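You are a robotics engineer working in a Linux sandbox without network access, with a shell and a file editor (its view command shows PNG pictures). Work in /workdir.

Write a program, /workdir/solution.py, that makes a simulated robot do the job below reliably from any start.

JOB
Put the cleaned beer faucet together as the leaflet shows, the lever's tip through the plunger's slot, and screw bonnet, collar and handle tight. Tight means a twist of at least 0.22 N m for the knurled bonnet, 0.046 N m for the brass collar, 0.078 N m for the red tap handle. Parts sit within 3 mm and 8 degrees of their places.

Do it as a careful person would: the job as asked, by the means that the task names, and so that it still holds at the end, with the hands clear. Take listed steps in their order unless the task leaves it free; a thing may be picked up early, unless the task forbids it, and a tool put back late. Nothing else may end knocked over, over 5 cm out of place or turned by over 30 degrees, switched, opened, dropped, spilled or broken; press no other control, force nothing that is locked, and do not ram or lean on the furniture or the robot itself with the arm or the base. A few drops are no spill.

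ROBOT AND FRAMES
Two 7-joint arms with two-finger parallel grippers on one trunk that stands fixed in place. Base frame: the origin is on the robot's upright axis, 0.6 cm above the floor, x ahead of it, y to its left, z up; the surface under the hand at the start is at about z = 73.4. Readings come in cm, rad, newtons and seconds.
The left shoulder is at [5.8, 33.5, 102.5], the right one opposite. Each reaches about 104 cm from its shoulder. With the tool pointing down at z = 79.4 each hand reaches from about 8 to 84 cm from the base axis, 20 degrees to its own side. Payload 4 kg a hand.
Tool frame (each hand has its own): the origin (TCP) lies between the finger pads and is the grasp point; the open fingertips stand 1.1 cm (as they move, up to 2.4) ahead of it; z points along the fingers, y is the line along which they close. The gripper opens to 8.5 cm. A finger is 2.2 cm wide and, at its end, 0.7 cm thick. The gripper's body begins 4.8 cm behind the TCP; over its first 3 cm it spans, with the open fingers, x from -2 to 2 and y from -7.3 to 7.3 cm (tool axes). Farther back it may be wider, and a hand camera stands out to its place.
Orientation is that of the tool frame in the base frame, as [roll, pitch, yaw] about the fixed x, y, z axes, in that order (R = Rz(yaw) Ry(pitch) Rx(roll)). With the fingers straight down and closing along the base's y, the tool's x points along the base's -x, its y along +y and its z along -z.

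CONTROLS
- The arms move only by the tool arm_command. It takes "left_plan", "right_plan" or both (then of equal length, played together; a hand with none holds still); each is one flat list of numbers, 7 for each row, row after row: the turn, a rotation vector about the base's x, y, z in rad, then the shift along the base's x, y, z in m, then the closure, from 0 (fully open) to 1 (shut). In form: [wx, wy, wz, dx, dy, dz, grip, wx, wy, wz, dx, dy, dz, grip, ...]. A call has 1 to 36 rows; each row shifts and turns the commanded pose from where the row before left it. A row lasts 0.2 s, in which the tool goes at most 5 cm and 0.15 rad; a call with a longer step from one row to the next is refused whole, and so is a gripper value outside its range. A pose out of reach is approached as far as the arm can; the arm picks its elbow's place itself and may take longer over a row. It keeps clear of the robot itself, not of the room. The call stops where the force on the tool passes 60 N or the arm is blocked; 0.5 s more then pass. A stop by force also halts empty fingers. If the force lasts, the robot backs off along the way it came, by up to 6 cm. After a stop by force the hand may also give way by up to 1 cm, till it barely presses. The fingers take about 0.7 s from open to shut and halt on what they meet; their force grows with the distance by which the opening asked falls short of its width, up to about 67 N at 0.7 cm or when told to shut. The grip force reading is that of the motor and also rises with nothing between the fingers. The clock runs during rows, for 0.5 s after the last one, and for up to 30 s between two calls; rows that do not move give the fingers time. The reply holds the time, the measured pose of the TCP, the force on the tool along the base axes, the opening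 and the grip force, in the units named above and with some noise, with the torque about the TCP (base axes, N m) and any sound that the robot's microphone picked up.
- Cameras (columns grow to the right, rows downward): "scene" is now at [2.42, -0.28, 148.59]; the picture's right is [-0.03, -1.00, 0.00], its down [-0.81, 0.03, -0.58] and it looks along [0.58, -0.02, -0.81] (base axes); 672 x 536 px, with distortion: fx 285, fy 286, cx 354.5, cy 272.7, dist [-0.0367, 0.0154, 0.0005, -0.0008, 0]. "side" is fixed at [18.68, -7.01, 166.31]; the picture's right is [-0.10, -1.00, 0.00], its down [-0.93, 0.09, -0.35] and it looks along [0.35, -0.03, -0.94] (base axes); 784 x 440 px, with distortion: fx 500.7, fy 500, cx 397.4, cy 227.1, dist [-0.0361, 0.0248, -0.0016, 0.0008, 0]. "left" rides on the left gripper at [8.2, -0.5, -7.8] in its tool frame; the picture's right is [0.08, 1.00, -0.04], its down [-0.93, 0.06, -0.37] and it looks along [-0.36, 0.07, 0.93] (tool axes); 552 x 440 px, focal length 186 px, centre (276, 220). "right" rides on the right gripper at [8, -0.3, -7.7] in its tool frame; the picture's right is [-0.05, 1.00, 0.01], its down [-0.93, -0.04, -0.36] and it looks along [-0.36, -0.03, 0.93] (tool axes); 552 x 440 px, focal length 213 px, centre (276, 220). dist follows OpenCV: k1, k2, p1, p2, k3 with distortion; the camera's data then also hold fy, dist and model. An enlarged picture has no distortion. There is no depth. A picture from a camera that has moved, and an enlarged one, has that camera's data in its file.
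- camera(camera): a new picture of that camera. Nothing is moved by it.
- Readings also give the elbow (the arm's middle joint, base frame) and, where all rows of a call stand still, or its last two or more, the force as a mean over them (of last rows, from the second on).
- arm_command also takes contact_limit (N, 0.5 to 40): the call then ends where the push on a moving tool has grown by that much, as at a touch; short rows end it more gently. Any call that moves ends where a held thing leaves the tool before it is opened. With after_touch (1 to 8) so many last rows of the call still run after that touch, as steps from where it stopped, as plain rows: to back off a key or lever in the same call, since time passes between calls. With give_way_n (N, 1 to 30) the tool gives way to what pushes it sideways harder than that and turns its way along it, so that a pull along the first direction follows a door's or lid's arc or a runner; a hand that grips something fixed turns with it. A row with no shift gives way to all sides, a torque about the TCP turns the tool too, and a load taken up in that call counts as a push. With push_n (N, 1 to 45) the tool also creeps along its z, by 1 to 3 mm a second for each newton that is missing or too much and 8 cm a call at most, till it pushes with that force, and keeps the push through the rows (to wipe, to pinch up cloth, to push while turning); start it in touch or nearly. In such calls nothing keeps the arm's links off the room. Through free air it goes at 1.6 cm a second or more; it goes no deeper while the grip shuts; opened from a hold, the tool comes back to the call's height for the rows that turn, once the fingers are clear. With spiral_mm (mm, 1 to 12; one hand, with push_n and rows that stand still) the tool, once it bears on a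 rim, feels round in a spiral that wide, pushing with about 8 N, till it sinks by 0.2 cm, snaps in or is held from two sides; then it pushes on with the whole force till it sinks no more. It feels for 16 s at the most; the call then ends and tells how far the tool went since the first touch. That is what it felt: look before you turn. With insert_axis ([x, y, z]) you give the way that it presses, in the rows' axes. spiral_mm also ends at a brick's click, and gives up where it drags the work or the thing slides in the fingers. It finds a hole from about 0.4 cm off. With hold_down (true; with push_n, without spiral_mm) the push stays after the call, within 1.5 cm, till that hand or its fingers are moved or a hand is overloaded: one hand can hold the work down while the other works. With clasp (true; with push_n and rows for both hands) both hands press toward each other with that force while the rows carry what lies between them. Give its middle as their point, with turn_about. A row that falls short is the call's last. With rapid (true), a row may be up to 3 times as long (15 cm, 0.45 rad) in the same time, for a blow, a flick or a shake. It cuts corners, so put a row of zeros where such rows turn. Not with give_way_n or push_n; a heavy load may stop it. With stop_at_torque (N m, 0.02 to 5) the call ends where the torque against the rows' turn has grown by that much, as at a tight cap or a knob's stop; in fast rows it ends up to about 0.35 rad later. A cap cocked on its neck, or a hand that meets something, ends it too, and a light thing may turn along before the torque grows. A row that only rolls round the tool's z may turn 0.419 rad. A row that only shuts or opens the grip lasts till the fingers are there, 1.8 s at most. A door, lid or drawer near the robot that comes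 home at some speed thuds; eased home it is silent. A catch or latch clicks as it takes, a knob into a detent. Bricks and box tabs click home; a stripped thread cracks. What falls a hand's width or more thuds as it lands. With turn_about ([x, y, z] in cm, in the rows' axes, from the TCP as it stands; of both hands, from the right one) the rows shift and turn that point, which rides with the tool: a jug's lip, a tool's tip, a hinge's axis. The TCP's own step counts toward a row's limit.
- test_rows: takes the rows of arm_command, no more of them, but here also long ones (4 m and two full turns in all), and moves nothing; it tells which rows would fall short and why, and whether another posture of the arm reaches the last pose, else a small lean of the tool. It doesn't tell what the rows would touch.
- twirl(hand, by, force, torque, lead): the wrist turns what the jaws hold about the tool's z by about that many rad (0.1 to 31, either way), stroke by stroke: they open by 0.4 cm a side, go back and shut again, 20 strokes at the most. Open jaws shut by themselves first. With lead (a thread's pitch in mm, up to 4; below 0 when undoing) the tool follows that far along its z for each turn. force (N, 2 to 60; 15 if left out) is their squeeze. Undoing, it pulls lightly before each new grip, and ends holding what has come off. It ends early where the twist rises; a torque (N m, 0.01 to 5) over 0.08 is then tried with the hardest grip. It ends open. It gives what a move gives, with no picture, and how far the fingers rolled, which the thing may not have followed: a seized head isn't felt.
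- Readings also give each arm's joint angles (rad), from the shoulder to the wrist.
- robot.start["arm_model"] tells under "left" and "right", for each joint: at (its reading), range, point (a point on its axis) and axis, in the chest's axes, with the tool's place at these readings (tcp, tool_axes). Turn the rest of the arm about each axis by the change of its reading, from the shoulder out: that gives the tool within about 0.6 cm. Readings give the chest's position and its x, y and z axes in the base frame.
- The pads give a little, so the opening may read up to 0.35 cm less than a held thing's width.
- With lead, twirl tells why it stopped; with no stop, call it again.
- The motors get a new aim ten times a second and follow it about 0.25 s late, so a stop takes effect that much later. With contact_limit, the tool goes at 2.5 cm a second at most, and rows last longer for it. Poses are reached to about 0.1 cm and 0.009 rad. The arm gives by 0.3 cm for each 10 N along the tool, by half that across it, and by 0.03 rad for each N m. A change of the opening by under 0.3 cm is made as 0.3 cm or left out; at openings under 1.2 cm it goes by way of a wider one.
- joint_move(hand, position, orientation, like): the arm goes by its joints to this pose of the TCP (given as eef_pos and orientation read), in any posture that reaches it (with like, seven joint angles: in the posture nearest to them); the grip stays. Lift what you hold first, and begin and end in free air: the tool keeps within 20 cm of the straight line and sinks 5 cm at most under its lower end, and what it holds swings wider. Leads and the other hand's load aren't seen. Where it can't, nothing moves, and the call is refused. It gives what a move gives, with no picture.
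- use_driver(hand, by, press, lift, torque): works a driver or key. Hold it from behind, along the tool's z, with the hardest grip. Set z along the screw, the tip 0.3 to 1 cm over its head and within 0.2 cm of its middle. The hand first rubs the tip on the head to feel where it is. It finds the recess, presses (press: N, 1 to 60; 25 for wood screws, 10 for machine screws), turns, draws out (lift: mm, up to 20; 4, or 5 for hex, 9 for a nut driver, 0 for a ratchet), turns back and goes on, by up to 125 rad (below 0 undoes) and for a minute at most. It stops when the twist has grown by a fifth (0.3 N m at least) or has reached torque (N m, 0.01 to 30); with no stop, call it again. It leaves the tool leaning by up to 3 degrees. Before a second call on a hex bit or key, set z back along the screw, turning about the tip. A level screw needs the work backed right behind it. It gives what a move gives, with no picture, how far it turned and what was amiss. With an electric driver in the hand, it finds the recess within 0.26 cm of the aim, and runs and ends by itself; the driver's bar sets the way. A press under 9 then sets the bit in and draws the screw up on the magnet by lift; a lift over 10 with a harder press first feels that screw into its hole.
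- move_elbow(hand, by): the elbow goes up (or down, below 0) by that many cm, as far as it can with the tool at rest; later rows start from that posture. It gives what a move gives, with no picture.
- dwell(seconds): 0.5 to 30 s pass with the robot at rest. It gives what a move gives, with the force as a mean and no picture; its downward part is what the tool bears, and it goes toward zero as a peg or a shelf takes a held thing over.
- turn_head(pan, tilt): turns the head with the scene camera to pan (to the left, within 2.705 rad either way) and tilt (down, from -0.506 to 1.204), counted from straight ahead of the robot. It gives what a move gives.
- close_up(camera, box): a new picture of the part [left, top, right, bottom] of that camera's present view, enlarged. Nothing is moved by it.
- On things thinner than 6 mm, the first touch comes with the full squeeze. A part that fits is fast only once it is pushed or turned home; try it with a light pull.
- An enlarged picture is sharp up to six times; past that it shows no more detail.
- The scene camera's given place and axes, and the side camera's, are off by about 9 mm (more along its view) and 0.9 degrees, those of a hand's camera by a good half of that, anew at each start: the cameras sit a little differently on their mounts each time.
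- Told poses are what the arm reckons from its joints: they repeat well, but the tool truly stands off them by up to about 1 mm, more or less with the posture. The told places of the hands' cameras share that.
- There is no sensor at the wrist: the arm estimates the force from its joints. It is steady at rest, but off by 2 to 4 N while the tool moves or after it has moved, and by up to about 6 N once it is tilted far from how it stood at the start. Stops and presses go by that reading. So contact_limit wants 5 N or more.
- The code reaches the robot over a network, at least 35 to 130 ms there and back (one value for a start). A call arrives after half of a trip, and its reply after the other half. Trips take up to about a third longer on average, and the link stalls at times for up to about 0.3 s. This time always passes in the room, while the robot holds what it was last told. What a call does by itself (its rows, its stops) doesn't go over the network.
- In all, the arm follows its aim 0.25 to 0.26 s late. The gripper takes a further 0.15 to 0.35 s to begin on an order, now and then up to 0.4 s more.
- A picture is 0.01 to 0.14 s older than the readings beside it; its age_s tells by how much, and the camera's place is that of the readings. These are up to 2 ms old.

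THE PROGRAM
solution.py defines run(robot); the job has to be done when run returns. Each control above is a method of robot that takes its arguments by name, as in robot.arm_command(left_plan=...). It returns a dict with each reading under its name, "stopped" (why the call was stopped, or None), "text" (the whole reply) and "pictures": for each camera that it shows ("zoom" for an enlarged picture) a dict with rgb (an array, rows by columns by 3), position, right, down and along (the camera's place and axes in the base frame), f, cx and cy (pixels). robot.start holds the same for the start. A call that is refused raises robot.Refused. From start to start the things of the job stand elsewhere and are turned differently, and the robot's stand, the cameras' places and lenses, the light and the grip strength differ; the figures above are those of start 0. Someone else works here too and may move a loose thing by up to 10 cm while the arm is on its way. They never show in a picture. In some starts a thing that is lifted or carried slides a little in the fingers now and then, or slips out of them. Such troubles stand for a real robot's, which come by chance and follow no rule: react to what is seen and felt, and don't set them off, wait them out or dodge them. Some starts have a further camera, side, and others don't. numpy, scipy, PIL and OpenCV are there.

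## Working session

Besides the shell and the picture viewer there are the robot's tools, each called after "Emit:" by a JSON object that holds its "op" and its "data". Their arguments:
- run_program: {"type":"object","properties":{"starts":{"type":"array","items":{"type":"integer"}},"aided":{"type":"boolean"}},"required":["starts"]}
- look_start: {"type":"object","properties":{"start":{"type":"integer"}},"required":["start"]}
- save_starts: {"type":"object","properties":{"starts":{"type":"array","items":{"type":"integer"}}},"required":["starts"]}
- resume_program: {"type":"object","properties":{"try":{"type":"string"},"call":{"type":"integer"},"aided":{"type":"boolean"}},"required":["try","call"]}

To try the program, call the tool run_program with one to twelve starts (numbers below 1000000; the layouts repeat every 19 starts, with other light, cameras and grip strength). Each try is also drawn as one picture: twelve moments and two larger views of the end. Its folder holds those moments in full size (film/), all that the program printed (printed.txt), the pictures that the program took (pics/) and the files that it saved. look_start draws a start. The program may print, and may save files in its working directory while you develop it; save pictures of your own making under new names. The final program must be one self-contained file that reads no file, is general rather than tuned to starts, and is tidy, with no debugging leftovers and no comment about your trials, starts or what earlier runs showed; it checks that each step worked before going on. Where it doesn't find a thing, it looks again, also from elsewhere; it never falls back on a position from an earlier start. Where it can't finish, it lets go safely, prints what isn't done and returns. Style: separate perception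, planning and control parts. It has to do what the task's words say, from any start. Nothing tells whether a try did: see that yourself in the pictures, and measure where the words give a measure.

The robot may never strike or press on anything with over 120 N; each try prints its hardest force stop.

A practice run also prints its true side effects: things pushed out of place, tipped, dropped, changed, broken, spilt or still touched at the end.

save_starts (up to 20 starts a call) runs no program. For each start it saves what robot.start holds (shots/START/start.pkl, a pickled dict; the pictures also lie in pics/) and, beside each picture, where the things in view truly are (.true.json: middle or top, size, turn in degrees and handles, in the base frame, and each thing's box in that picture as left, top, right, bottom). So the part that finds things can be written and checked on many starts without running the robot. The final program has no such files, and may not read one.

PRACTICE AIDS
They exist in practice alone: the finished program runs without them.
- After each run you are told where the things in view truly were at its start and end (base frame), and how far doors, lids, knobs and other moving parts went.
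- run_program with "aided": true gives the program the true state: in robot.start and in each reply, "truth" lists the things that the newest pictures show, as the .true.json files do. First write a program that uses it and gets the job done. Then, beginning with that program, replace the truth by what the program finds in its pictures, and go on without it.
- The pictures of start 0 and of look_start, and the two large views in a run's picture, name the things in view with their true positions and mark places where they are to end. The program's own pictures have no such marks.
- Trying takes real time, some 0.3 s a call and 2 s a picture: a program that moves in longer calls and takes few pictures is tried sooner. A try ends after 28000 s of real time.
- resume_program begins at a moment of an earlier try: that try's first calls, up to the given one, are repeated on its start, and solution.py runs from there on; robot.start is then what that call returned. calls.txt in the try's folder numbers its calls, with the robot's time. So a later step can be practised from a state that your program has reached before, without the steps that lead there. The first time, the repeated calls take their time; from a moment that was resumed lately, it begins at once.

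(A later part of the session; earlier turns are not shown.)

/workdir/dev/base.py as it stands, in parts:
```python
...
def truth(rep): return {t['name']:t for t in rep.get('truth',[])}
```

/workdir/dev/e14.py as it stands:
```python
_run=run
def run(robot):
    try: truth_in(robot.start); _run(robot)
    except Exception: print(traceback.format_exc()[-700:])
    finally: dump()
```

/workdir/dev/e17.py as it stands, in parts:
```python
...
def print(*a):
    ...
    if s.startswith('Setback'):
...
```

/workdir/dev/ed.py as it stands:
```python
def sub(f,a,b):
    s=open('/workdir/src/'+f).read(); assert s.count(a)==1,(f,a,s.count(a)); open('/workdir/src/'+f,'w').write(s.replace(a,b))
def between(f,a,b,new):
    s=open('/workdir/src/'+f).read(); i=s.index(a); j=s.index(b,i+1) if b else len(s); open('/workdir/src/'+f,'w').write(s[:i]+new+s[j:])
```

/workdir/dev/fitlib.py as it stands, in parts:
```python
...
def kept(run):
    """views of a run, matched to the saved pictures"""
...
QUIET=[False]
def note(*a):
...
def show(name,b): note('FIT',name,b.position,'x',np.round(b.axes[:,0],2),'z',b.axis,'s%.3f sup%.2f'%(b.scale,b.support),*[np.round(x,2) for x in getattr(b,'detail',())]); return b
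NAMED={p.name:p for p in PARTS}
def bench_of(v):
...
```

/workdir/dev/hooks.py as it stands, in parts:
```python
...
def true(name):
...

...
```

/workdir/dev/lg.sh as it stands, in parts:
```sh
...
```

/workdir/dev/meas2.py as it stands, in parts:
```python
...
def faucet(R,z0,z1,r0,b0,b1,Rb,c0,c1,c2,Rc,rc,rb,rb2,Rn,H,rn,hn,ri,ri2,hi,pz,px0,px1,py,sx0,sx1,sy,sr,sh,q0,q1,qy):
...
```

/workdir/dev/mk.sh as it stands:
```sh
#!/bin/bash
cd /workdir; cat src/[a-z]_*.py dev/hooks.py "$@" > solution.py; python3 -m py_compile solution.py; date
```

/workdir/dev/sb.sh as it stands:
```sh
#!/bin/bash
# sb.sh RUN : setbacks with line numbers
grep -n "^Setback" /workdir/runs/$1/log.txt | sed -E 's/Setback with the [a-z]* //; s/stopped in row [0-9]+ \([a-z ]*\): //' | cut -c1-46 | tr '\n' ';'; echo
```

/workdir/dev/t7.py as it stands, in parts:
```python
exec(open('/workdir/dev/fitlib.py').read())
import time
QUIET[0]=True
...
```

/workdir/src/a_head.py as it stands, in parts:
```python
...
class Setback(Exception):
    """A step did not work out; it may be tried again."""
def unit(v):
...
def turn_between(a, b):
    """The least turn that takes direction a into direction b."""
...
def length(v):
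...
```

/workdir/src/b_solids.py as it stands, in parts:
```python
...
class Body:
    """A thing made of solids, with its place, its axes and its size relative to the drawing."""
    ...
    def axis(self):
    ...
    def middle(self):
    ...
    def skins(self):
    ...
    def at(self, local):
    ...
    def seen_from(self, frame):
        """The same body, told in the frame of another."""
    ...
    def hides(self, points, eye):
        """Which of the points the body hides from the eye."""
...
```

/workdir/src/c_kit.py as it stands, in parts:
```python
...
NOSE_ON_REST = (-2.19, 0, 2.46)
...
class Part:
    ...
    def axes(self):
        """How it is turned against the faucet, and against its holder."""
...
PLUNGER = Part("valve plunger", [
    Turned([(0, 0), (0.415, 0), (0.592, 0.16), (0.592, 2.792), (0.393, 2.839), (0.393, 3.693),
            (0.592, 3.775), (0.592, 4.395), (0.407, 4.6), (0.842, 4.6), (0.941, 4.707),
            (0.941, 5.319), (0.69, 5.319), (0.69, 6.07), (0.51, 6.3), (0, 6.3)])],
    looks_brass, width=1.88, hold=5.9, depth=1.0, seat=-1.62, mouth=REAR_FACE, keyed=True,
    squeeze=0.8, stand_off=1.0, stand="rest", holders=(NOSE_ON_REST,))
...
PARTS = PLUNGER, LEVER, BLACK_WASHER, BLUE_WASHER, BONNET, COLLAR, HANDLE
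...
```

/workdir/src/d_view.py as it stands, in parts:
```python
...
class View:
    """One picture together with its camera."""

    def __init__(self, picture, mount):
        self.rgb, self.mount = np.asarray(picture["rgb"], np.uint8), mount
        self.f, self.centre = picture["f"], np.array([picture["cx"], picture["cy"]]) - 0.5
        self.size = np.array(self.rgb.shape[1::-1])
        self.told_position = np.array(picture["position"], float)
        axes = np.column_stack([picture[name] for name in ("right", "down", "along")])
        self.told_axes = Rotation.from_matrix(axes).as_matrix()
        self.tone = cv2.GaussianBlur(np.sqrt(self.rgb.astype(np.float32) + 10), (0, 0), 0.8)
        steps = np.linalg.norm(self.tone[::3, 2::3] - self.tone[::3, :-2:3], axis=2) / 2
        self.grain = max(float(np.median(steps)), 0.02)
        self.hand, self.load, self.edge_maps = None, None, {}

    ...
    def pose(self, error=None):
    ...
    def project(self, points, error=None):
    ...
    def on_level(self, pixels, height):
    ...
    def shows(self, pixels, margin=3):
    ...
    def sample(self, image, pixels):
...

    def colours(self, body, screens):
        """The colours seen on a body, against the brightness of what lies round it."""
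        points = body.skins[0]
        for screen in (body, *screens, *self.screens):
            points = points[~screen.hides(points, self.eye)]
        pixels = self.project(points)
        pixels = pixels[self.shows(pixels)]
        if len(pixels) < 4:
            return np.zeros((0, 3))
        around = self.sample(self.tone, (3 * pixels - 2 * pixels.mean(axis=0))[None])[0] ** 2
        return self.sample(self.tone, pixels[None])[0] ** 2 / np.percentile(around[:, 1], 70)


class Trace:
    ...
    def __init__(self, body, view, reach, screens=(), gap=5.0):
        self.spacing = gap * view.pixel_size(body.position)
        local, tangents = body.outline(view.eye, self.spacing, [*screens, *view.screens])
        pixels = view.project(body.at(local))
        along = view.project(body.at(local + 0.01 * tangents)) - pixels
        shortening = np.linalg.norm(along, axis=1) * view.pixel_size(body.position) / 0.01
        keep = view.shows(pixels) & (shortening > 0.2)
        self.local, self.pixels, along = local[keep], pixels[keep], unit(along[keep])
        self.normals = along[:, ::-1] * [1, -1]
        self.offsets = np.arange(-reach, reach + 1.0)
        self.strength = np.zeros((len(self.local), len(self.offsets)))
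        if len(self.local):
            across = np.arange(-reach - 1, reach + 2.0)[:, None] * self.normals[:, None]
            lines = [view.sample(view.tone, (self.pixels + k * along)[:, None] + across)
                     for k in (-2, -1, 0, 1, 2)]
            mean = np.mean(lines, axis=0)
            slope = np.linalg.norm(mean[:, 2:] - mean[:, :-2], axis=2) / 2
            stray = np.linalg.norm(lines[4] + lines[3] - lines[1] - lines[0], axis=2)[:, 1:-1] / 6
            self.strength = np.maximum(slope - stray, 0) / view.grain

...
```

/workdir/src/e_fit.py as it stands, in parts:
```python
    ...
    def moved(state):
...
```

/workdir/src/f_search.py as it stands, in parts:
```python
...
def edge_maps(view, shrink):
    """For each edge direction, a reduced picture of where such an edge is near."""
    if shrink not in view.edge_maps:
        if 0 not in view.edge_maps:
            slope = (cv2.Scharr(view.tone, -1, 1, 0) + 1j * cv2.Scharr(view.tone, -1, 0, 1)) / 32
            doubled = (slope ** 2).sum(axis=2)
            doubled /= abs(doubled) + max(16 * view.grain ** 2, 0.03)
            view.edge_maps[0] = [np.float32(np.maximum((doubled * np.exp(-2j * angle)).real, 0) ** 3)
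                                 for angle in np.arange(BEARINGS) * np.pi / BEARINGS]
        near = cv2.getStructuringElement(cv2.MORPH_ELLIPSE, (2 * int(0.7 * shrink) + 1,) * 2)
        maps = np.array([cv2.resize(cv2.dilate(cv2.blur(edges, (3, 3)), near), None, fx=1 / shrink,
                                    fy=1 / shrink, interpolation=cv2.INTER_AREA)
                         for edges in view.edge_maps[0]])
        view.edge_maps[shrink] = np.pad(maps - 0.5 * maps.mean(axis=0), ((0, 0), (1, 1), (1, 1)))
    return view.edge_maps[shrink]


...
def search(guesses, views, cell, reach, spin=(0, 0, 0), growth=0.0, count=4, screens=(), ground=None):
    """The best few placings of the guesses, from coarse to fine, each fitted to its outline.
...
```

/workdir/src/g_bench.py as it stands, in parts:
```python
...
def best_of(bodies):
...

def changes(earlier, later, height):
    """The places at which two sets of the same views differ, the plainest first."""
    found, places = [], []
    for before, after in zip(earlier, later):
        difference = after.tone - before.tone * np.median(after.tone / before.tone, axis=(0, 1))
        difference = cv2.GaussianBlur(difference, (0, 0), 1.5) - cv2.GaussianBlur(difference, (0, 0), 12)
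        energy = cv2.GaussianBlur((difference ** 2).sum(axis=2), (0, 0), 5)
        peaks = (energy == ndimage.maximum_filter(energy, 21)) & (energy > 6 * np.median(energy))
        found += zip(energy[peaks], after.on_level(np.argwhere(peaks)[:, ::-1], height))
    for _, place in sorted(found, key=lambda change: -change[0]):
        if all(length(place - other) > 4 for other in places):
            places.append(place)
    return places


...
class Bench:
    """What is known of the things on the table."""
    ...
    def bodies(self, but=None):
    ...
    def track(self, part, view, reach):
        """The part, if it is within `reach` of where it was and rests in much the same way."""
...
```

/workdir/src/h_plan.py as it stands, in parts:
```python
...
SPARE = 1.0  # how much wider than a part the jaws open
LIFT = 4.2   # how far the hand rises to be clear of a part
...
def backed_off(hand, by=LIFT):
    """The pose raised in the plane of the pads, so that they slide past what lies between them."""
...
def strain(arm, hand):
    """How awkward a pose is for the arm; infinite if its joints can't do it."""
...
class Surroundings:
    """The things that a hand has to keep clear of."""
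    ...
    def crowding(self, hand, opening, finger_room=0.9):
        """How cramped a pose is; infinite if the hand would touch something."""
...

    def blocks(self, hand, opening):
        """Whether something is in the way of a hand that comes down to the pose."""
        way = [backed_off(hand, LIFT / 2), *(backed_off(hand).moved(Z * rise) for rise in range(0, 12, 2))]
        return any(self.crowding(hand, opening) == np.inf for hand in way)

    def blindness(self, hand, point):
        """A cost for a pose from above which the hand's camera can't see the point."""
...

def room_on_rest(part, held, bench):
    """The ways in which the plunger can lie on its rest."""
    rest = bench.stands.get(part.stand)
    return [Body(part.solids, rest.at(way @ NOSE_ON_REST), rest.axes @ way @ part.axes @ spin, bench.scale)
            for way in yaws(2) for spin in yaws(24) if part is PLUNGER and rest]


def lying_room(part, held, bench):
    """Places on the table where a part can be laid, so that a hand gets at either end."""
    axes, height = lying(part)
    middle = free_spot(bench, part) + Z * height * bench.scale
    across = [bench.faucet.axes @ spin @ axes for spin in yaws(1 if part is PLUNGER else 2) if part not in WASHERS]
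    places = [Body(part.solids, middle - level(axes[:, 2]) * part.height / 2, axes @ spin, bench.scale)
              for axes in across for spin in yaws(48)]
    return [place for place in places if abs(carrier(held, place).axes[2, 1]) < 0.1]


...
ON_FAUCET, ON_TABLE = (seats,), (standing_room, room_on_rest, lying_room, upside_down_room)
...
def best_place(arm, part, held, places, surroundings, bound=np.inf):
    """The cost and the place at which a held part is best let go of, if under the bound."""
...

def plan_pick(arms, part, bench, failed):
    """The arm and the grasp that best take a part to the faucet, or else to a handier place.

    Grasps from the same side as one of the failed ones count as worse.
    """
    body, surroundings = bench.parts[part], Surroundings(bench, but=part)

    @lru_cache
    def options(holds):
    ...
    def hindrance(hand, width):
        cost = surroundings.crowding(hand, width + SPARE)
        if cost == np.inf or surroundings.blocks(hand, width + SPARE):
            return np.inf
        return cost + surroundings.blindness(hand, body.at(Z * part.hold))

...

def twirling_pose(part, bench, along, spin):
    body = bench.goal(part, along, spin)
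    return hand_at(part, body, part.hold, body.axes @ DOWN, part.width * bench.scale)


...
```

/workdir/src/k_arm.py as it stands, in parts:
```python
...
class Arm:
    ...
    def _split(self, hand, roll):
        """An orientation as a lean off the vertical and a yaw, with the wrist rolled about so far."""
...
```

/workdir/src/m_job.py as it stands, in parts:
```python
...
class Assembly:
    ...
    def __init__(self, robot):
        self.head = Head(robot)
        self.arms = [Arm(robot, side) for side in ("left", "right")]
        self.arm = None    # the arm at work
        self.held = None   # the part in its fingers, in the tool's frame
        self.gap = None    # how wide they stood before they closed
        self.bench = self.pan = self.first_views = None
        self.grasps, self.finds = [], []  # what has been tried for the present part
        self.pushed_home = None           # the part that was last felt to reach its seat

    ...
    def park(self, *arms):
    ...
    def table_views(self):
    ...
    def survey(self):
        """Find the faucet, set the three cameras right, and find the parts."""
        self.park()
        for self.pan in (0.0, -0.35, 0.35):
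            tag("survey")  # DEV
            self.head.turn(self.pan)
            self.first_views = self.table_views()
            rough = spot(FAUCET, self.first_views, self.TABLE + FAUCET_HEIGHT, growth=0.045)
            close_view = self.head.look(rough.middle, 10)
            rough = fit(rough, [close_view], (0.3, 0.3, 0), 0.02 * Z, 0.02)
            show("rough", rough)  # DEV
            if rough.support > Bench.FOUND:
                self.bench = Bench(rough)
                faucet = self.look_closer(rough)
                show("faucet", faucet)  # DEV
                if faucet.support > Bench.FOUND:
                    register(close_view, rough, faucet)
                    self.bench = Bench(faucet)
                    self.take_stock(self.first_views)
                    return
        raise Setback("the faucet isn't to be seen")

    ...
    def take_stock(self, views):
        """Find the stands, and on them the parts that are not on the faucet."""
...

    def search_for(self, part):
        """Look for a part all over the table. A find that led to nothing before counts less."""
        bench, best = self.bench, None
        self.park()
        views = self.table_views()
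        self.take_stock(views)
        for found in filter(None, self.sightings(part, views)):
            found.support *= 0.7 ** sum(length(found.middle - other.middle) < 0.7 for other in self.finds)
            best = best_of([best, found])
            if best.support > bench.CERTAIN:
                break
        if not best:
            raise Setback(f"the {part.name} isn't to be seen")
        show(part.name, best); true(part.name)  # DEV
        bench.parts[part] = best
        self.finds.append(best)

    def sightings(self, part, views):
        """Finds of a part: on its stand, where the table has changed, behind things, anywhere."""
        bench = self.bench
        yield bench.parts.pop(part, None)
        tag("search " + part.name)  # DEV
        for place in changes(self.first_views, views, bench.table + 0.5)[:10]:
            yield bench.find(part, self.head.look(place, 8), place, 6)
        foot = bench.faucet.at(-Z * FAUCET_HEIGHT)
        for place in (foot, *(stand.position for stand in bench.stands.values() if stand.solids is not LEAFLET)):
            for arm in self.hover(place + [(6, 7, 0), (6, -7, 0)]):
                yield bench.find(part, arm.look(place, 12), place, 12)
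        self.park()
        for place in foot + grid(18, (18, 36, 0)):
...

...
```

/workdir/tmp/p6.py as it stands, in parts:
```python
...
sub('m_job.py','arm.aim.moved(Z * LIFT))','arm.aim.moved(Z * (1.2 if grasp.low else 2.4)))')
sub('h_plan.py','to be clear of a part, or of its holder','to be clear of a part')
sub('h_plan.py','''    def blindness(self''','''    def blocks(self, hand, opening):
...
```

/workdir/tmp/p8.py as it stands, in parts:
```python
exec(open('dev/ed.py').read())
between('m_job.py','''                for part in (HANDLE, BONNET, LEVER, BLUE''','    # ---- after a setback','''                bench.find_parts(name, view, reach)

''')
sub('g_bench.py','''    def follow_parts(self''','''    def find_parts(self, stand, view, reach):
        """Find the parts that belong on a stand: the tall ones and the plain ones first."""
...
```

```bash
cd /workdir && cat > dev/t12.py <<'E'
# track on views of fallen parts: t12.py chroma part-word runs...
exec(open('/workdir/dev/fitlib.py').read())
QUIET[0]=True
import os
View.CHROMA=float(os.environ.get('CH',getattr(View,'CHROMA',1)))
part=[p for p in PARTS if sys.argv[1] in p.name][0]; R=[]
for r in sys.argv[2:]:
    V=kept(r)
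    for v in V:
        t=v.truth.get(part.name)
        if v.tag=='pick '+part.name and t and v.k['state'] and part.name in v.k['state']['loose']:
            b=bench_of(v); p=b.parts[part]
            if abs(p.axis[2])<.5 and p.middle[2]-b.table<2 and length(p.at(Z*part.height/2)-t['centre'])<.9:
                Bench.FOUND=0.0; f=b.track(part,v,1.0)
                e=(f.at(Z*part.height/2)-t['centre'])*[1,1,0]; side=unit(np.cross(Z,f.axis))
                R.append((f.support,abs(e@side),abs(e@f.axis)))
                if f.support<.42 or R[-1][1]>.25: print(r,v.number,np.round(R[-1],2),end='; ')
                v.__dict__.pop('edge_maps',None)
R=np.array(R); print('\nn',len(R),'sup pct',np.percentile(R[:,0],[0,5,25,50]).round(2),'side',np.percentile(R[:,1],[50,75,95,100]).round(2),'along',np.percentile(R[:,2],[50,95,100]).round(2))
E
python3 - <<'E'
exec(open('/workdir/dev/ed.py').read())
sub('d_view.py','''        steps = np.linalg.norm(self.tone[::3, 2::3] - self.tone[::3, :-2:3], axis=2) / 2
''','''        self.vivid = self.CHROMA * self.tone - (self.CHROMA - 1) * self.tone.mean(axis=2, keepdims=True)
        steps = np.linalg.norm(self.tone[::3, 2::3] - self.tone[::3, :-2:3], axis=2) / 2
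''')
sub('d_view.py','''    """One picture together with its camera."""
''','''    """One picture together with its camera."""

    CHROMA = 1.0  # how much more a change of colour counts toward an edge than one of brightness
''')
sub('d_view.py','view.sample(view.tone, (self.pixels + k * along)','view.sample(view.vivid, (self.pixels + k * along)')
sub('f_search.py','cv2.Scharr(view.tone, -1, 1, 0) + 1j * cv2.Scharr(view.tone, -1, 0, 1)','cv2.Scharr(view.vivid, -1, 1, 0) + 1j * cv2.Scharr(view.vivid, -1, 0, 1)')
E
export OMP_NUM_THREADS=1; RR="028_start101 028_start102 028_start105 028_start106 029_start0 029_start105 029_start13 029_start16"
time (CH=1 python3 dev/t12.py lever $RR > tmp/o1.txt & CH=3 python3 dev/t12.py lever $RR > tmp/o2.txt; wait); cat tmp/o1.txt tmp/o2.txt
```

```text
029_start105 194 [0.42 0.64 0.1 ]; 029_start105 195 [0.34 0.25 0.04]; 
n 56 sup pct [0.34 0.48 0.58 0.68] side [0.05 0.09 0.15 0.64] along [0.1  0.26 0.44]
029_start105 194 [0.46 0.64 0.1 ]; 029_start105 195 [0.35 0.24 0.04]; 
n 56 sup pct [0.35 0.52 0.61 0.7 ] side [0.05 0.08 0.15 0.64] along [0.09 0.22 0.35]
real	0m36.528s
user	1m8.983s
sys	0m1.525s
```

```bash
cd /workdir && export OMP_NUM_THREADS=1; sed -i "s/^import time$/import time,os\nView.CHROMA=float(os.environ.get('CH',getattr(View,'CHROMA',1)))/" dev/t7.py; RR="026_start101 026_start102 026_start105 026_start106 027_start107 027_start108 027_start110 030_start103 030_start104 030_start109 030_start111 030_start112 030_start113 029_start16 021_start8"
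time (CH=1 python3 dev/t7.py $RR > tmp/o1.txt & CH=2.5 python3 dev/t7.py $RR > tmp/o2.txt; wait); python3 - <<'E'
import re,numpy as np
for f in ('o1','o2'):
    L=open(f'/workdir/tmp/{f}.txt').read(); D={}
    for n,a,b,c in re.findall(r'(\w+) ([\d.]+)/([\d.]+)/([\d.]+)',L): D.setdefault(n,[]).append((float(a),float(b),float(c)))
    print(f,L.count('!'),' | '.join('%s true %.2f/%.2f false %.2f/%.2f margin %.2f'%(n,np.min(np.array(v)[:,0]),np.mean(np.array(v)[:,0]),np.max(np.array(v)[:,2]),np.mean(np.array(v)[:,2]),np.min(np.array(v)[:,0]-np.array(v)[:,2])) for n,v in D.items()))
E
```

```text
o1 0 handl true 0.80/0.87 false 0.63/0.44 margin 0.23 | bonne true 0.74/0.83 false 0.53/0.35 margin 0.24 | lever true 0.67/1.00 false 0.62/0.43 margin 0.12 | blue true 0.99/1.09 false 0.12/0.01 margin 0.99 | black true 1.09/1.14 false 0.47/0.18 margin 0.70 | colla true 0.83/0.89 false 0.31/0.02 margin 0.58 | plung true 0.80/0.89 false 0.45/0.11 margin 0.51
o2 0 handl true 0.81/0.87 false 0.60/0.40 margin 0.25 | bonne true 0.76/0.84 false 0.51/0.34 margin 0.27 | lever true 0.67/1.03 false 0.68/0.46 margin 0.12 | blue true 0.95/1.08 false 0.12/0.01 margin 0.95 | black true 1.09/1.15 false 0.39/0.15 margin 0.75 | colla true 0.88/0.91 false 0.29/0.02 margin 0.60 | plung true 0.82/0.90 false 0.44/0.12 margin 0.52
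real	5m23.914s
user	10m33.759s
sys	0m8.890s
```

```bash
cd /workdir && python3 - <<'E'
exec(open('/workdir/dev/ed.py').read())
sub('d_view.py','''        self.vivid = self.CHROMA * self.tone - (self.CHROMA - 1) * self.tone.mean(axis=2, keepdims=True)
''','')
sub('d_view.py','''
    CHROMA = 1.0  # how much more a change of colour counts toward an edge than one of brightness
''','')
sub('d_view.py','view.sample(view.vivid,','view.sample(view.tone,')
sub('f_search.py','cv2.Scharr(view.vivid, -1, 1, 0) + 1j * cv2.Scharr(view.vivid, -1, 0, 1)','cv2.Scharr(view.tone, -1, 1, 0) + 1j * cv2.Scharr(view.tone, -1, 0, 1)')

# closed pads
sub('h_plan.py','''    def blocks(self, hand, opening):
        """Whether something is in the way of a hand that comes down to the pose."""
        way = [backed_off(hand, LIFT / 2), *(backed_off(hand).moved(Z * rise) for rise in range(0, 12, 2))]
        return any(self.crowding(hand, opening) == np.inf for hand in way)
''','''    def blocks(self, hand, width):
        """Whether something is in the way of a hand that comes down to the pose and closes to the width."""
        way = [backed_off(hand, LIFT / 2), *(backed_off(hand).moved(Z * rise) for rise in range(0, 12, 2))]
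        return self.crowding(hand, width) == np.inf or any(self.crowding(hand, width + SPARE) == np.inf for hand in way)
''')
sub('h_plan.py','surroundings.blocks(hand, width + SPARE)','surroundings.blocks(hand, width)')
# rest: same way round as in the faucet
between('h_plan.py','def room_on_rest','def lying_room','''def room_on_rest(part, held, bench):
    """The ways in which the plunger can lie on its rest, pointing much as it will in the faucet."""
    rest = bench.stands.get(part.stand)
    places = [Body(part.solids, rest.at(way @ NOSE_ON_REST), rest.axes @ way @ part.axes @ spin, bench.scale)
              for way in yaws(2) for spin in yaws(24) if part is PLUNGER and rest]
    return [place for place in places if place.axis @ bench.faucet.axes[:, 0] > 0]


''')
E
grep -n "plan valve plunger" runs/02[6-9]*/log.txt runs/030*/log.txt | awk '{print $5,$(NF-1),($NF>5?"ends":"")}' | sort | uniq -c;  grep -n "plan ball" runs/02[6-9]*/log.txt runs/030*/log.txt | awk '{print $5,$(NF-1),($NF>5?"ends":$NF>1?"ball":$NF<0.7?"blade":"")}' | sort | uniq -c; grep -h " plan " runs/02[6-9]*/log.txt runs/030*/log.txt | grep seats | sed -E 's/.* seats ([0-9.]+) .* ([a-z]+)_holds.*/\2 \1/' | python3 -c "
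import sys,numpy as np
D={}
for l in sys.stdin: k,v=l.split(); D.setdefault(k,[]).append(float(v))
for k,v in D.items(): print(k,len(v),np.percentile(v,[50,75,90,95,99,100]).round(1))"
```

```text
      7 room_on_rest makeshift_holds 
     16 room_on_rest makeshift_holds ends
      6 seats makeshift_holds 
    103 seats proper_holds 
      1 lying_room makeshift_holds 
      6 lying_room makeshift_holds ball
      6 lying_room makeshift_holds ends
      4 seats makeshift_holds 
      3 seats makeshift_holds ball
      1 seats makeshift_holds ends
     74 seats proper_holds 
proper 254 [1.4 3.3 4.1 5.  8.2 8.5]
makeshift 15 [5.1 6.7 7.7 8.  8.1 8.2]
```

```bash
cd /workdir && python3 - <<'E'
exec(open('/workdir/dev/ed.py').read())
between('h_plan.py','def plan_pick','def twirling_pose','''def staleness(hand, failed):
    """A cost for a grasp from the same side as failed ones, and more if it is at the same place too."""
    alike = [other for other in failed if hand.axes[:, 0] @ other.axes[:, 0] > 0.8]
    return 0.4 * len(alike) + sum(length(hand.position - other.position) < 1.2 for other in alike) ** 2


def plan_pick(arms, part, bench, failed):
    """The arm and the grasp that best take a part to the faucet, or else to a handier place."""
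    body, surroundings = bench.parts[part], Surroundings(bench, but=part)

    @lru_cache
    def options(holds):
        found = [(grasp.cost + staleness(grasp.hand, failed)
                  + max(strain(arm, grasp.hand), strain(arm, backed_off(grasp.hand))), arm, grasp)
                 for grasp in grasps(part, body, holds, bench) for arm in arms]
        return sorted(found, key=lambda option: option[0])

    @lru_cache(maxsize=None)
    def hindrance(hand, width):
        cost = surroundings.crowding(hand, width + SPARE)
        if cost == np.inf or surroundings.blocks(hand, width):
            return np.inf
        return cost + surroundings.blindness(hand, body.at(Z * part.hold))

    best = np.inf, None, None
    for detour, holds, kind in ((0, proper_holds, seats), (5, makeshift_holds, seats),
                                *((8 + 2 * rank, makeshift_holds, kind) for rank, kind in enumerate(ON_TABLE))):
        for cost, arm, grasp in options(holds) if detour < best[0] else ():
            if cost + detour >= best[0]:
                break
            cost += detour + hindrance(grasp.hand, grasp.width)
            if cost < best[0]:
                held = body.seen_from(grasp.hand)
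                more, place = best_place(arm, part, held, kind(part, held, bench), surroundings, best[0] - cost)
                if place:
                    best = cost + more, arm, grasp
                    names = kind.__name__, holds.__name__  # DEV
    if not best[1]:
        raise Setback(f"there is no way to take the {part.name}")
    note("plan", part.name, names[0], best[0], best[1].side, best[1]._split(best[2].hand, 2.7), names[1], best[2].width)  # DEV
    return best[1:]


''')
between('g_bench.py','def changes','def lying','''def change_map(before, after):
    """How much two pictures of the same view differ at each pixel, against their noise."""
    difference = after.tone - before.tone * np.median(after.tone / before.tone, axis=(0, 1))
    difference = cv2.GaussianBlur(difference, (0, 0), 1.5) - cv2.GaussianBlur(difference, (0, 0), 12)
    energy = cv2.GaussianBlur((difference ** 2).sum(axis=2), (0, 0), 5)
    return energy / np.median(energy)


def changes(earlier, later, height):
    """The places at which two sets of the same views differ, the plainest first."""
    found, places = [], []
    for before, after in zip(earlier, later):
        change = change_map(before, after)
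        peaks = (change == ndimage.maximum_filter(change, 21)) & (change > 6)
        found += zip(change[peaks], after.on_level(np.argwhere(peaks)[:, ::-1], height))
    for _, place in sorted(found, key=lambda peak: -peak[0]):
        if all(length(place - other) > 4 for other in places):
            places.append(place)
    return places


def novelty(body, earlier, later, screens):
    """How much the views have changed where the body is; None if they don't show that place."""
    samples = []
    for before, after in zip(earlier, later):
        pixels = after.visible(body, screens)
        if len(pixels) > 4:
            samples += list(after.sample(change_map(before, after), pixels[None])[0])
    return np.median(samples) if samples else None


''')
sub('d_view.py','''    def colours(self, body, screens):
        """The colours seen on a body, against the brightness of what lies round it."""
        points = body.skins[0]
        for screen in (body, *screens, *self.screens):
            points = points[~screen.hides(points, self.eye)]
        pixels = self.project(points)
        pixels = pixels[self.shows(pixels)]
''','''    def visible(self, body, screens):
        """Pixels all over what is to be seen of a body."""
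        points = body.skins[0]
        for screen in (body, *screens, *self.screens):
            points = points[~screen.hides(points, self.eye)]
        pixels = self.project(points)
        return pixels[self.shows(pixels)]

    def colours(self, body, screens):
        """The colours seen on a body, against the brightness of what lies round it."""
        pixels = self.visible(body, screens)
''')
E
cat > dev/t13.py <<'E'
# novelty of finds during searches
exec(open('/workdir/dev/fitlib.py').read())
QUIET[0]=True; import re
change_map=lru_cache(8)(change_map)
T=[];F=[]
for r in sys.argv[1:]:
    V=kept(r); first=[v for v in V if v.tag=='survey'][:3]; tagn=''; cur=None; heads=[]
    for l in open(f'/workdir/runs/{r}/log.txt'):
        if l.startswith('## '):
            if l.startswith('## stock') and tagn.startswith('recover'): later=heads[-3:]; part=NAMED[tagn.split(' ',1)[1]]
            tagn=l[3:].rsplit(' cpu',1)[0]; seen=False
        elif l.startswith('    view'):
            cur=V[int(l.split()[1])]; seen=False
            if cur.side=='scene': heads.append(cur)
        elif tagn.startswith('search') and 'FIT' in l and 'ERR' in l and not seen:
            seen=True; a=[np.array(x.split(),float) for x in re.findall(r'\[([^\]]*)\]',l)]; sup=float(re.search(r'sup([\d.]+)',l)[1])
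            if sup>.37:
                b=bench_of(cur); body=Body(part.solids,a[0],turn_between(Z,a[2]),b.scale)
                n=novelty(body,first,later,b.bodies(but=part)); (T if length(a[-1])<2 else F).append((part.name.split()[-1][:3],sup,None if n is None else round(float(n))))
print('true',sorted(T,key=lambda t:t[2] or 0)[:25],len(T)); print('false',sorted(F,key=lambda t:-(99 if t[2] is None else t[2]))[:45],len(F))
E
OMP_NUM_THREADS=1 python3 dev/t13.py 027_start107 027_start109 028_start101 028_start102 028_start105 028_start106 029_start0 029_start105 029_start13 029_start16 030_start103 030_start104
```

```text
true [('was', 0.94, 494), ('lev', 0.68, 625), ('was', 0.58, 691), ('plu', 0.38, 803), ('plu', 0.4, 896), ('lev', 0.69, 921), ('plu', 0.41, 958), ('lev', 0.69, 960), ('lev', 0.61, 1034), ('lev', 0.69, 1043), ('plu', 0.51, 1048), ('plu', 0.5, 1048), ('lev', 0.68, 1051), ('plu', 0.67, 1075), ('plu', 0.5, 1081), ('plu', 0.53, 1082), ('plu', 0.56, 1085), ('plu', 0.51, 1097), ('plu', 0.68, 1108), ('plu', 0.57, 1120), ('plu', 0.56, 1122), ('plu', 0.49, 1136), ('lev', 0.54, 1163), ('lev', 0.52, 1164), ('lev', 0.67, 1171)] 156
false [('plu', 0.38, 10953), ('plu', 0.45, 10415), ('lev', 0.53, 3109), ('lev', 0.51, 3101), ('lev', 0.46, 3023), ('lev', 0.41, 2981), ('lev', 0.38, 2570), ('lev', 0.58, 2478), ('lev', 0.41, 2337), ('lev', 0.43, 2316), ('lev', 0.56, 2020), ('lev', 0.56, 2016), ('lev', 0.55, 2004), ('lev', 0.56, 2003), ('lev', 0.56, 2002), ('lev', 0.58, 2000), ('lev', 0.58, 1988), ('lev', 0.4, 1940), ('lev', 0.39, 1932), ('lev', 0.4, 1852), ('lev', 0.58, 1839), ('lev', 0.58, 1795), ('lev', 0.58, 1791), ('lev', 0.56, 1789), ('lev', 0.39, 1572), ('lev', 0.41, 1544), ('lev', 0.41, 1389), ('lev', 0.42, 1246), ('lev', 0.46, 1239), ('lev', 0.39, 1237), ('lev',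 0.38, 1236), ('lev', 0.39, 1179), ('lev', 0.4, 1171), ('lev', 0.38, 1151), ('lev', 0.39, 1142), ('lev', 0.4, 1121), ('lev', 0.38, 1119), ('lev', 0.38, 1110), ('lev', 0.41, 1090), ('lev', 0.41, 1081), ('lev', 0.39, 1067), ('lev', 0.63, 1064), ('lev', 0.41, 1063), ('lev', 0.68, 1051), ('lev', 0.7, 1037)] 256
```

```bash
cd /workdir && sed -i "\$d" dev/t13.py && cat >> dev/t13.py <<'E'
for nm,D in (('true',T),('false',F)):
    print(nm,[(lo,hi,len(s),max(s,default=0)) for lo,hi in ((-2,0),(0,3),(3,10),(10,30),(30,100),(100,300),(300,1e9)) for s in [[t[1] for t in D if lo<=(-1 if t[2] is None else t[2])<hi]]])
E
OMP_NUM_THREADS=1 python3 dev/t13.py 027_start107 027_start109 028_start101 028_start102 028_start105 028_start106 029_start0 029_start105 029_start13 029_start16 030_start103 030_start104
```

```text
true [(-2, 0, 0, 0), (0, 3, 0, 0), (3, 10, 0, 0), (10, 30, 0, 0), (30, 100, 0, 0), (100, 300, 0, 0), (300, 1000000000.0, 156, 0.94)]
false [(-2, 0, 12, 0.66), (0, 3, 116, 0.99), (3, 10, 47, 0.63), (10, 30, 8, 0.62), (30, 100, 2, 0.52), (100, 300, 3, 0.42), (300, 1000000000.0, 68, 0.73)]
```

```bash
cd /workdir && python3 - <<'E'
exec(open('/workdir/dev/ed.py').read())
between('g_bench.py','def novelty','def lying','''def has_changed(body, earlier, later, screens):
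    """Whether the views have changed where the body is; None if they don't show that place."""
    samples = []
    for before, after in zip(earlier, later):
        pixels = after.visible(body, screens)
        if len(pixels) > 4:
            samples += list(after.sample(change_map(before, after), pixels[None])[0])
    return bool(np.median(samples) > 50) if samples else None


''')
between('m_job.py','    def search_for','    def sightings','''    def search_for(self, part):
        """Look for a part all over the table.

        A find counts less if it led to nothing before, or if the table looks as ever there
        although the part has left its first place.
        """
        def changed(body):
            return has_changed(body, self.first_views, views, bench.bodies(but=part))

        bench, first, best = self.bench, self.first_places.get(part), None
        self.park()
        views = self.table_views()
        self.take_stock(views)
        left = [first] if first and changed(first) else []
        for found in filter(None, self.sightings(part, views)):
            found.support *= 0.7 ** sum(length(found.middle - other.middle) < 0.7 for other in self.finds + left)
            if left:
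                found.support *= {True: 1, None: 0.8, False: 0.5}[changed(found)]
            best = best_of([best, found])
            if best.support > bench.CERTAIN:
                break
        if not best:
            raise Setback(f"the {part.name} isn't to be seen")
        show(part.name, best); true(part.name)  # DEV
        bench.parts[part] = best
        self.finds.append(best)

''')
sub('m_job.py','''        self.bench = self.pan = self.first_views = None
''','''        self.bench = self.pan = self.first_views = self.first_places = None
''')
sub('m_job.py','''                    self.take_stock(self.first_views)
''','''                    self.take_stock(self.first_views)
                    self.first_places = dict(self.bench.parts)
''')
E
dev/sb.sh 030_start112; dev/sb.sh 030_start113; n=$(grep -n "^Setback" runs/030_start112/log.txt | head -1 | cut -d: -f1); dev/lg.sh 030_start112 $((n-28)) $((n+14)) "plunger|held|faucet" 150; echo; n=$(grep -n "^Setback" runs/030_start113/log.txt | head -1 | cut -d: -f1); dev/lg.sh 030_start113 $((n-52)) $((n+16)) "handle|held same|stem" 170
```

```text
100:plunger: it isn't seen to sit right.;
472:tap handle: it doesn't go home.;
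 [98.8] r n11 d[0.01 0.01 -4.2] cl10 p[61.76 -27.94 77.9] lean[-0.00 0.00] yaw-1.31 f[-0.5 -0.1 0.9] w2.9 g0.0 
 [100.4] r n3 d[0. 0. 0.] p[61.77 -27.97 77.92] lean[-0.00 0.00] yaw-1.31 f[-0.5 0.2 0.1] w1.88 g32.3 
 TRUE plunger ([61.0, -25.2, 76.6], -75.0, 0, [75.6, 77.6])
 [102.1] r n6 d[0. 0. 2.4] cl20 p[61.77 -28.02 80.35] lean[-0.00 0.00] yaw-1.31 f[-0.7 0. -1.] w1.88 g32.3 
## insert plunger cpu 55
 [105.8] r n15 d[-9.4 11.38 3.98] p[52.36 -16.58 84.32] lean[-0.00 0.00] yaw-1.45 f[-1. -0.3 -1.8] w1.88 g33.5 
 [107.0] r n3 d[3.97 0.46 -1.] p[56.3 -16.2 83.32] lean[-0.00 0.00] yaw-1.45 f[-2.5 -0.9 -0.3] w1.88 g33.8 
 FIT held was [5.97 0.00 1.31] z [-1. -0.00 0.00] sup0.00 
 FIT held same [6.03 0.00 1.33] z [-1. -0.00 0.00] sup0.56 
 FIT held other [6.05 0.00 1.31] z [-1. -0.00 0.00] sup0.56 
 roll -2.0 0.90
 TRUE plunger ([56.0, -13.3, 82.0], -84.0, 1, [81.0, 82.9])
 FIT plunger [55.62 -10.21 81.96] z [0.11 -0.99 -0.00] sup0.00 ERR[-0.02 -0.09 -0.04]
 FIT faucet [55.17 -6.06 81.99] z [0. 0. 1.] sup0.52 
 [108.7] r n2 d[0. 0.57 0.03] cl12 p[56.33 -15.57 83.35] lean[-0.00 0.00] yaw-1.44 f[0. -0.2 -1.3] w1.88 g33.2 
 [113.4] r n21 d[-0.63 5.35 0.] cl8 p[55.76 -10.46 83.32] lean[-0.00 0.00] yaw-1.44 f[-1.8 -3.5 0.5] w1.88 g32.1 
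 at [0.02 0.04 0.05]
 at [0.02 0.04 0.05]
 [115.0] r n3 d[0. 0. 0.] p[55.79 -10.3 83.33] lean[-0.00 0.00] yaw-1.44 f[-0.9 -1.3 0.4] w2.9 g0.1 
 [116.3] r n4 d[0.25 -1.08 4.18] p[56. -11.38 87.57] lean[-0.00 0.00] yaw-1.44 f[-1.6 0.7 -0.9] w2.9 g0.0 
 TRUE plunger ([55.4, -7.6, 81.9], -83.0, 4, [80.9, 82.9])
 FIT faucet [55.19 -6.08 81.96] z [0. 0. 1.] sup0.55 
 FIT plunger [55.00 -4.44 81.96] z [0.11 -0.99 -0.00] sup0.35 0.35 0.87 ERR[-0.02 -0.02 0.05]
 FIT plunger [55.00 -4.44 81.96] z [0.11 -0.99 -0.00] sup0.35 0.35 0.87 ERR[-0.02 -0.02 0.05]
Setback with the plunger: it isn't seen to sit right.
## recover plunger cpu 56
 [117.8] r n3 d[0. 0. 0.] p[55.99 -11.37 87.53] lean[-0.00 0.00] yaw-1.44 f[-1.6 0.7 -0.8] w2.9 g0.1 
 [119.2] r n4 d[0.08 -0.08 4.2] p[56.11 -11.46 91.72] lean[-0.00 0.00] yaw-1.44 f[0.2 0.6 0.] w2.9 g0.0 
 [120.5] r n4 d[-0.81 5.28 -3.68] p[55.28 -6.14 88.02] lean[0.00 0.] yaw-1.59 f[-1.5 -0.9 0.1] w3.99 g0.1 
 TRUE plunger ([55.4, -7.6, 81.9], -83.0, 4, [80.9, 82.9])
 FIT faucet [55.16 -6.08 81.96] z [0. 0. 1.] sup0.56 
 FIT plunger [54.97 -4.35 81.97] z [0.11 -0.99 0.00] sup0.54 0.54 0.87 ERR[-0.05 0.07 0.08]
 FIT plunger [54.97 -4.44 81.96] z [0.11 -0.99 -0.00] sup0.49 0.49 0.84 ERR[-0.04 -0.03 0.05]
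 along plunger -1.71
## pick lever cpu 56
 plan lever seats 0.11 left [0. 0. 0. 1.60] proper_holds 0.89
 [121.7] r n1 d[0.09 -0.06 -0.03] p[55.39 -6.29 88.06] lean[0.00 0.] yaw-1.59 f[-1.1 -0.4 0.] w3.99 g0.0 
 [125.4] r n15 d[-15.28 -51.86 11.98] p[40.07 -58.05 100.05] lean[0.00 -0.00] yaw-2.20 f[-0.6 1.3 0.] w3.99 g0.0 

 [621.6] l n3 d[-0.01 -0.02 -4.81] cl12 p[50.09 34.69 85.39] lean[-0.00 -0.00] yaw2.08 f[-0.2 0.7 0.2] w3.36 g0.0 
 FIT handle [50.11 34.67 73.97] z [0. 0. 1.] sup0.83 0.83 0.55 ERR[-0.08 -0.12 0.09]
 FIT handle [50.09 34.68 73.92] z [0.00 0.00 1.] sup0.80 0.8 0.57 ERR[-0.09 -0.11 0.04]
 [625.1] l n11 d[0.01 0.01 -4.2] cl10 p[50.07 34.67 81.13] lean[-0.00 -0.00] yaw2.08 f[0.9 -0.2 0.2] w3.36 g0.2 
 [627.6] l n3 d[0. 0. 0.] p[50.04 34.66 81.26] lean[-0.00 -0.00] yaw2.08 f[0.8 -0.2 -0.1] w2.35 g30.3 
 TRUE handle ([50.2, 34.7, 77.8], 98.0, 1, [73.8, 81.8])
 [629.4] l n6 d[0. 0. 2.4] cl20 p[50.07 34.67 83.66] lean[-0.00 -0.00] yaw2.09 f[0.9 0.1 -1.5] w2.35 g30.4 
## insert handle cpu 98
 [636.5] l n31 d[8.21 -26.04 13.15] p[58.19 8.62 96.74] lean[-0.00 -0.00] yaw1.47 f[-1. 0.2 -1.5] w2.35 g29.6 
 [637.7] l n3 d[3.98 -0.39 -1.] p[62.2 8.19 95.73] lean[-0.00 -0.00] yaw1.47 f[1.4 0.2 -0.8] w2.35 g30.2 
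 FIT held same [-0.01 -0.00 7.22] z [0.01 -0.00 -1.] sup0.57 
 TRUE handle ([62.3, 8.2, 92.3], 63.0, 1, [88.4, 96.3])
 FIT handle [62.23 8.17 88.50] z [-0.00 -0.01 1.] sup0.00 ERR[-0.08 -0.07 0.13]
 FIT stem [62.28 8.26 82.50] z [-0.00 -0.00 1.] sup0.85 
 FIT stem [62.28 8.26 82.50] z [-0.00 -0.00 1.] sup0.85 
 [640.1] l n2 d[-0.03 0.08 -1.72] cl12 p[62.15 8.29 93.98] lean[-0.01 -0.00] yaw1.46 f[1.5 1.4 -0.9] w2.35 g30.2 
 [642.8] l n6 d[0.04 0.04 -1.04] cl8 p[62.27 8.19 93.53] lean[-0.01 0.00] yaw1.46 f[-0. 0.3 6.9] w2.35 g29.9 stopped in row 6 (left hand): CONTACT
 at [0.05 -0.13 0.31]
 [658.7] l n3 d[0. 0. 0.] {'push_n': 8, 'spiral_mm': 3, 'insert_axis': [-0.0, -0.0, -1.0]} p[62.3 8.2 93.53] lean[-0.01 0.00] yaw1.46 f[0.1 -0. 6.6] w2.35 g30.2 the left 
 at [0.08 -0.15 0.31]
 [660.1] l n4 d[0. 0. 1.1] cl20 p[62.41 8.28 94.64] lean[-0.02 0.00] yaw1.46 f[-0.7 0.4 -1.2] w2.35 g29.7 
 [661.9] l n6 d[-4.01 0.59 2.17] p[58.4 8.85 96.75] lean[-0.01 0.00] yaw1.46 f[0.2 1.2 -0.2] w2.35 g29.8 
 [663.1] l n3 d[3.98 -0.43 -1.] p[62.31 8.46 95.75] lean[-0.01 0.00] yaw1.46 f[-0.1 1.1 0.1] w2.35 g30.2 
 FIT held same [-0.02 0.00 7.21] z [0.01 0. -1.] sup0.80 
 TRUE handle ([62.4, 8.5, 92.4], 62.0, 0, [88.4, 96.3])
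 FIT handle [62.29 8.35 88.53] z [0. 0.00 1.] sup0.00 ERR[-0.11 -0.14 0.05]
 FIT stem [62.29 8.24 82.54] z [-0.00 -0.01 1.] sup0.94 
 FIT stem [62.29 8.24 82.54] z [-0.00 -0.01 1.] sup0.94 
 [665.6] l n2 d[0.01 -0.07 -1.71] cl12 p[62.3 8.42 94.05] lean[-0.01 0.00] yaw1.46 f[0.2 -0.7 0.1] w2.35 g30.0 
 [671.2] l n6 d[0.03 0.05 -1.04] cl8 p[62.28 8.23 93.55] lean[-0.01 0.00] yaw1.46 f[-1.8 -0.1 6.4] w2.35 g29.9 
 at [0.03 -0.09 0.30]
 [677.9] l n3 d[0. 0. 0.] {'push_n': 8, 'spiral_mm': 3, 'insert_axis': [-0.0, -0.0, -1.0]} p[62.24 8.22 93.55] lean[-0.01 -0.00] yaw1.45 f[-0.2 -0.9 7.1] w2.35 g30.1 the 
 at [0.04 -0.12 0.30]
Setback with the handle: it doesn't go home.
## recover handle cpu 100
 [679.5] l n3 d[0. 0. 0.] p[62.14 8.22 93.55] lean[-0.01 -0.01] yaw1.45 f[0.8 -1.1 -0.1] w3.41 g0.0 
 [680.8] l n4 d[-0.15 0.01 4.2] p[62.08 8.23 97.81] lean[-0.01 -0.01] yaw1.45 f[0.1 0.1 -0.1] w3.41 g0.1 
 [682.3] l n4 d[0.2 0.02 0.21] p[62.21 8.2 97.98] lean[-0.00 -0.00] yaw1.60 f[0.2 0.3 -0.8] w4.01 g0.0 
 TRUE handle ([62.4, 8.2, 90.1], 62.0, 0, [86.2, 94.1])
 FIT handle [62.25 8.21 86.04] z [0.00 -0.00 1.] sup0.92 0.92 0.63 ERR[-0.14 -0.01 -0.13]
 FIT handle [62.25 8.20 86.09] z [0.00 -0.00 1.] sup0.92 0.92 0.62 ERR[-0.14 -0.02 -0.09]
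 along handle 5.37
## tighten handle cpu 100
 [683.8] l n3 d[-0.02 -0.03 -0.28] p[62.24 8.2 97.65] lean[-0.00 -0.00] yaw1.47 f[0.4 1.3 0.] w3.41 g0.3 
 TRUE handle ([62.4, 8.2, 90.1], 62.0, 0, [86.2, 94.1])
 FIT handle [62.25 8.23 86.04] z [0.00 -0.00 1.] sup0.95 0.95 0.63 ERR[-0.14 0.01 -0.14]
```

```bash
cd /workdir && dev/mk.sh dev/e14.py
```

```text
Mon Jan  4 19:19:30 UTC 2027
```

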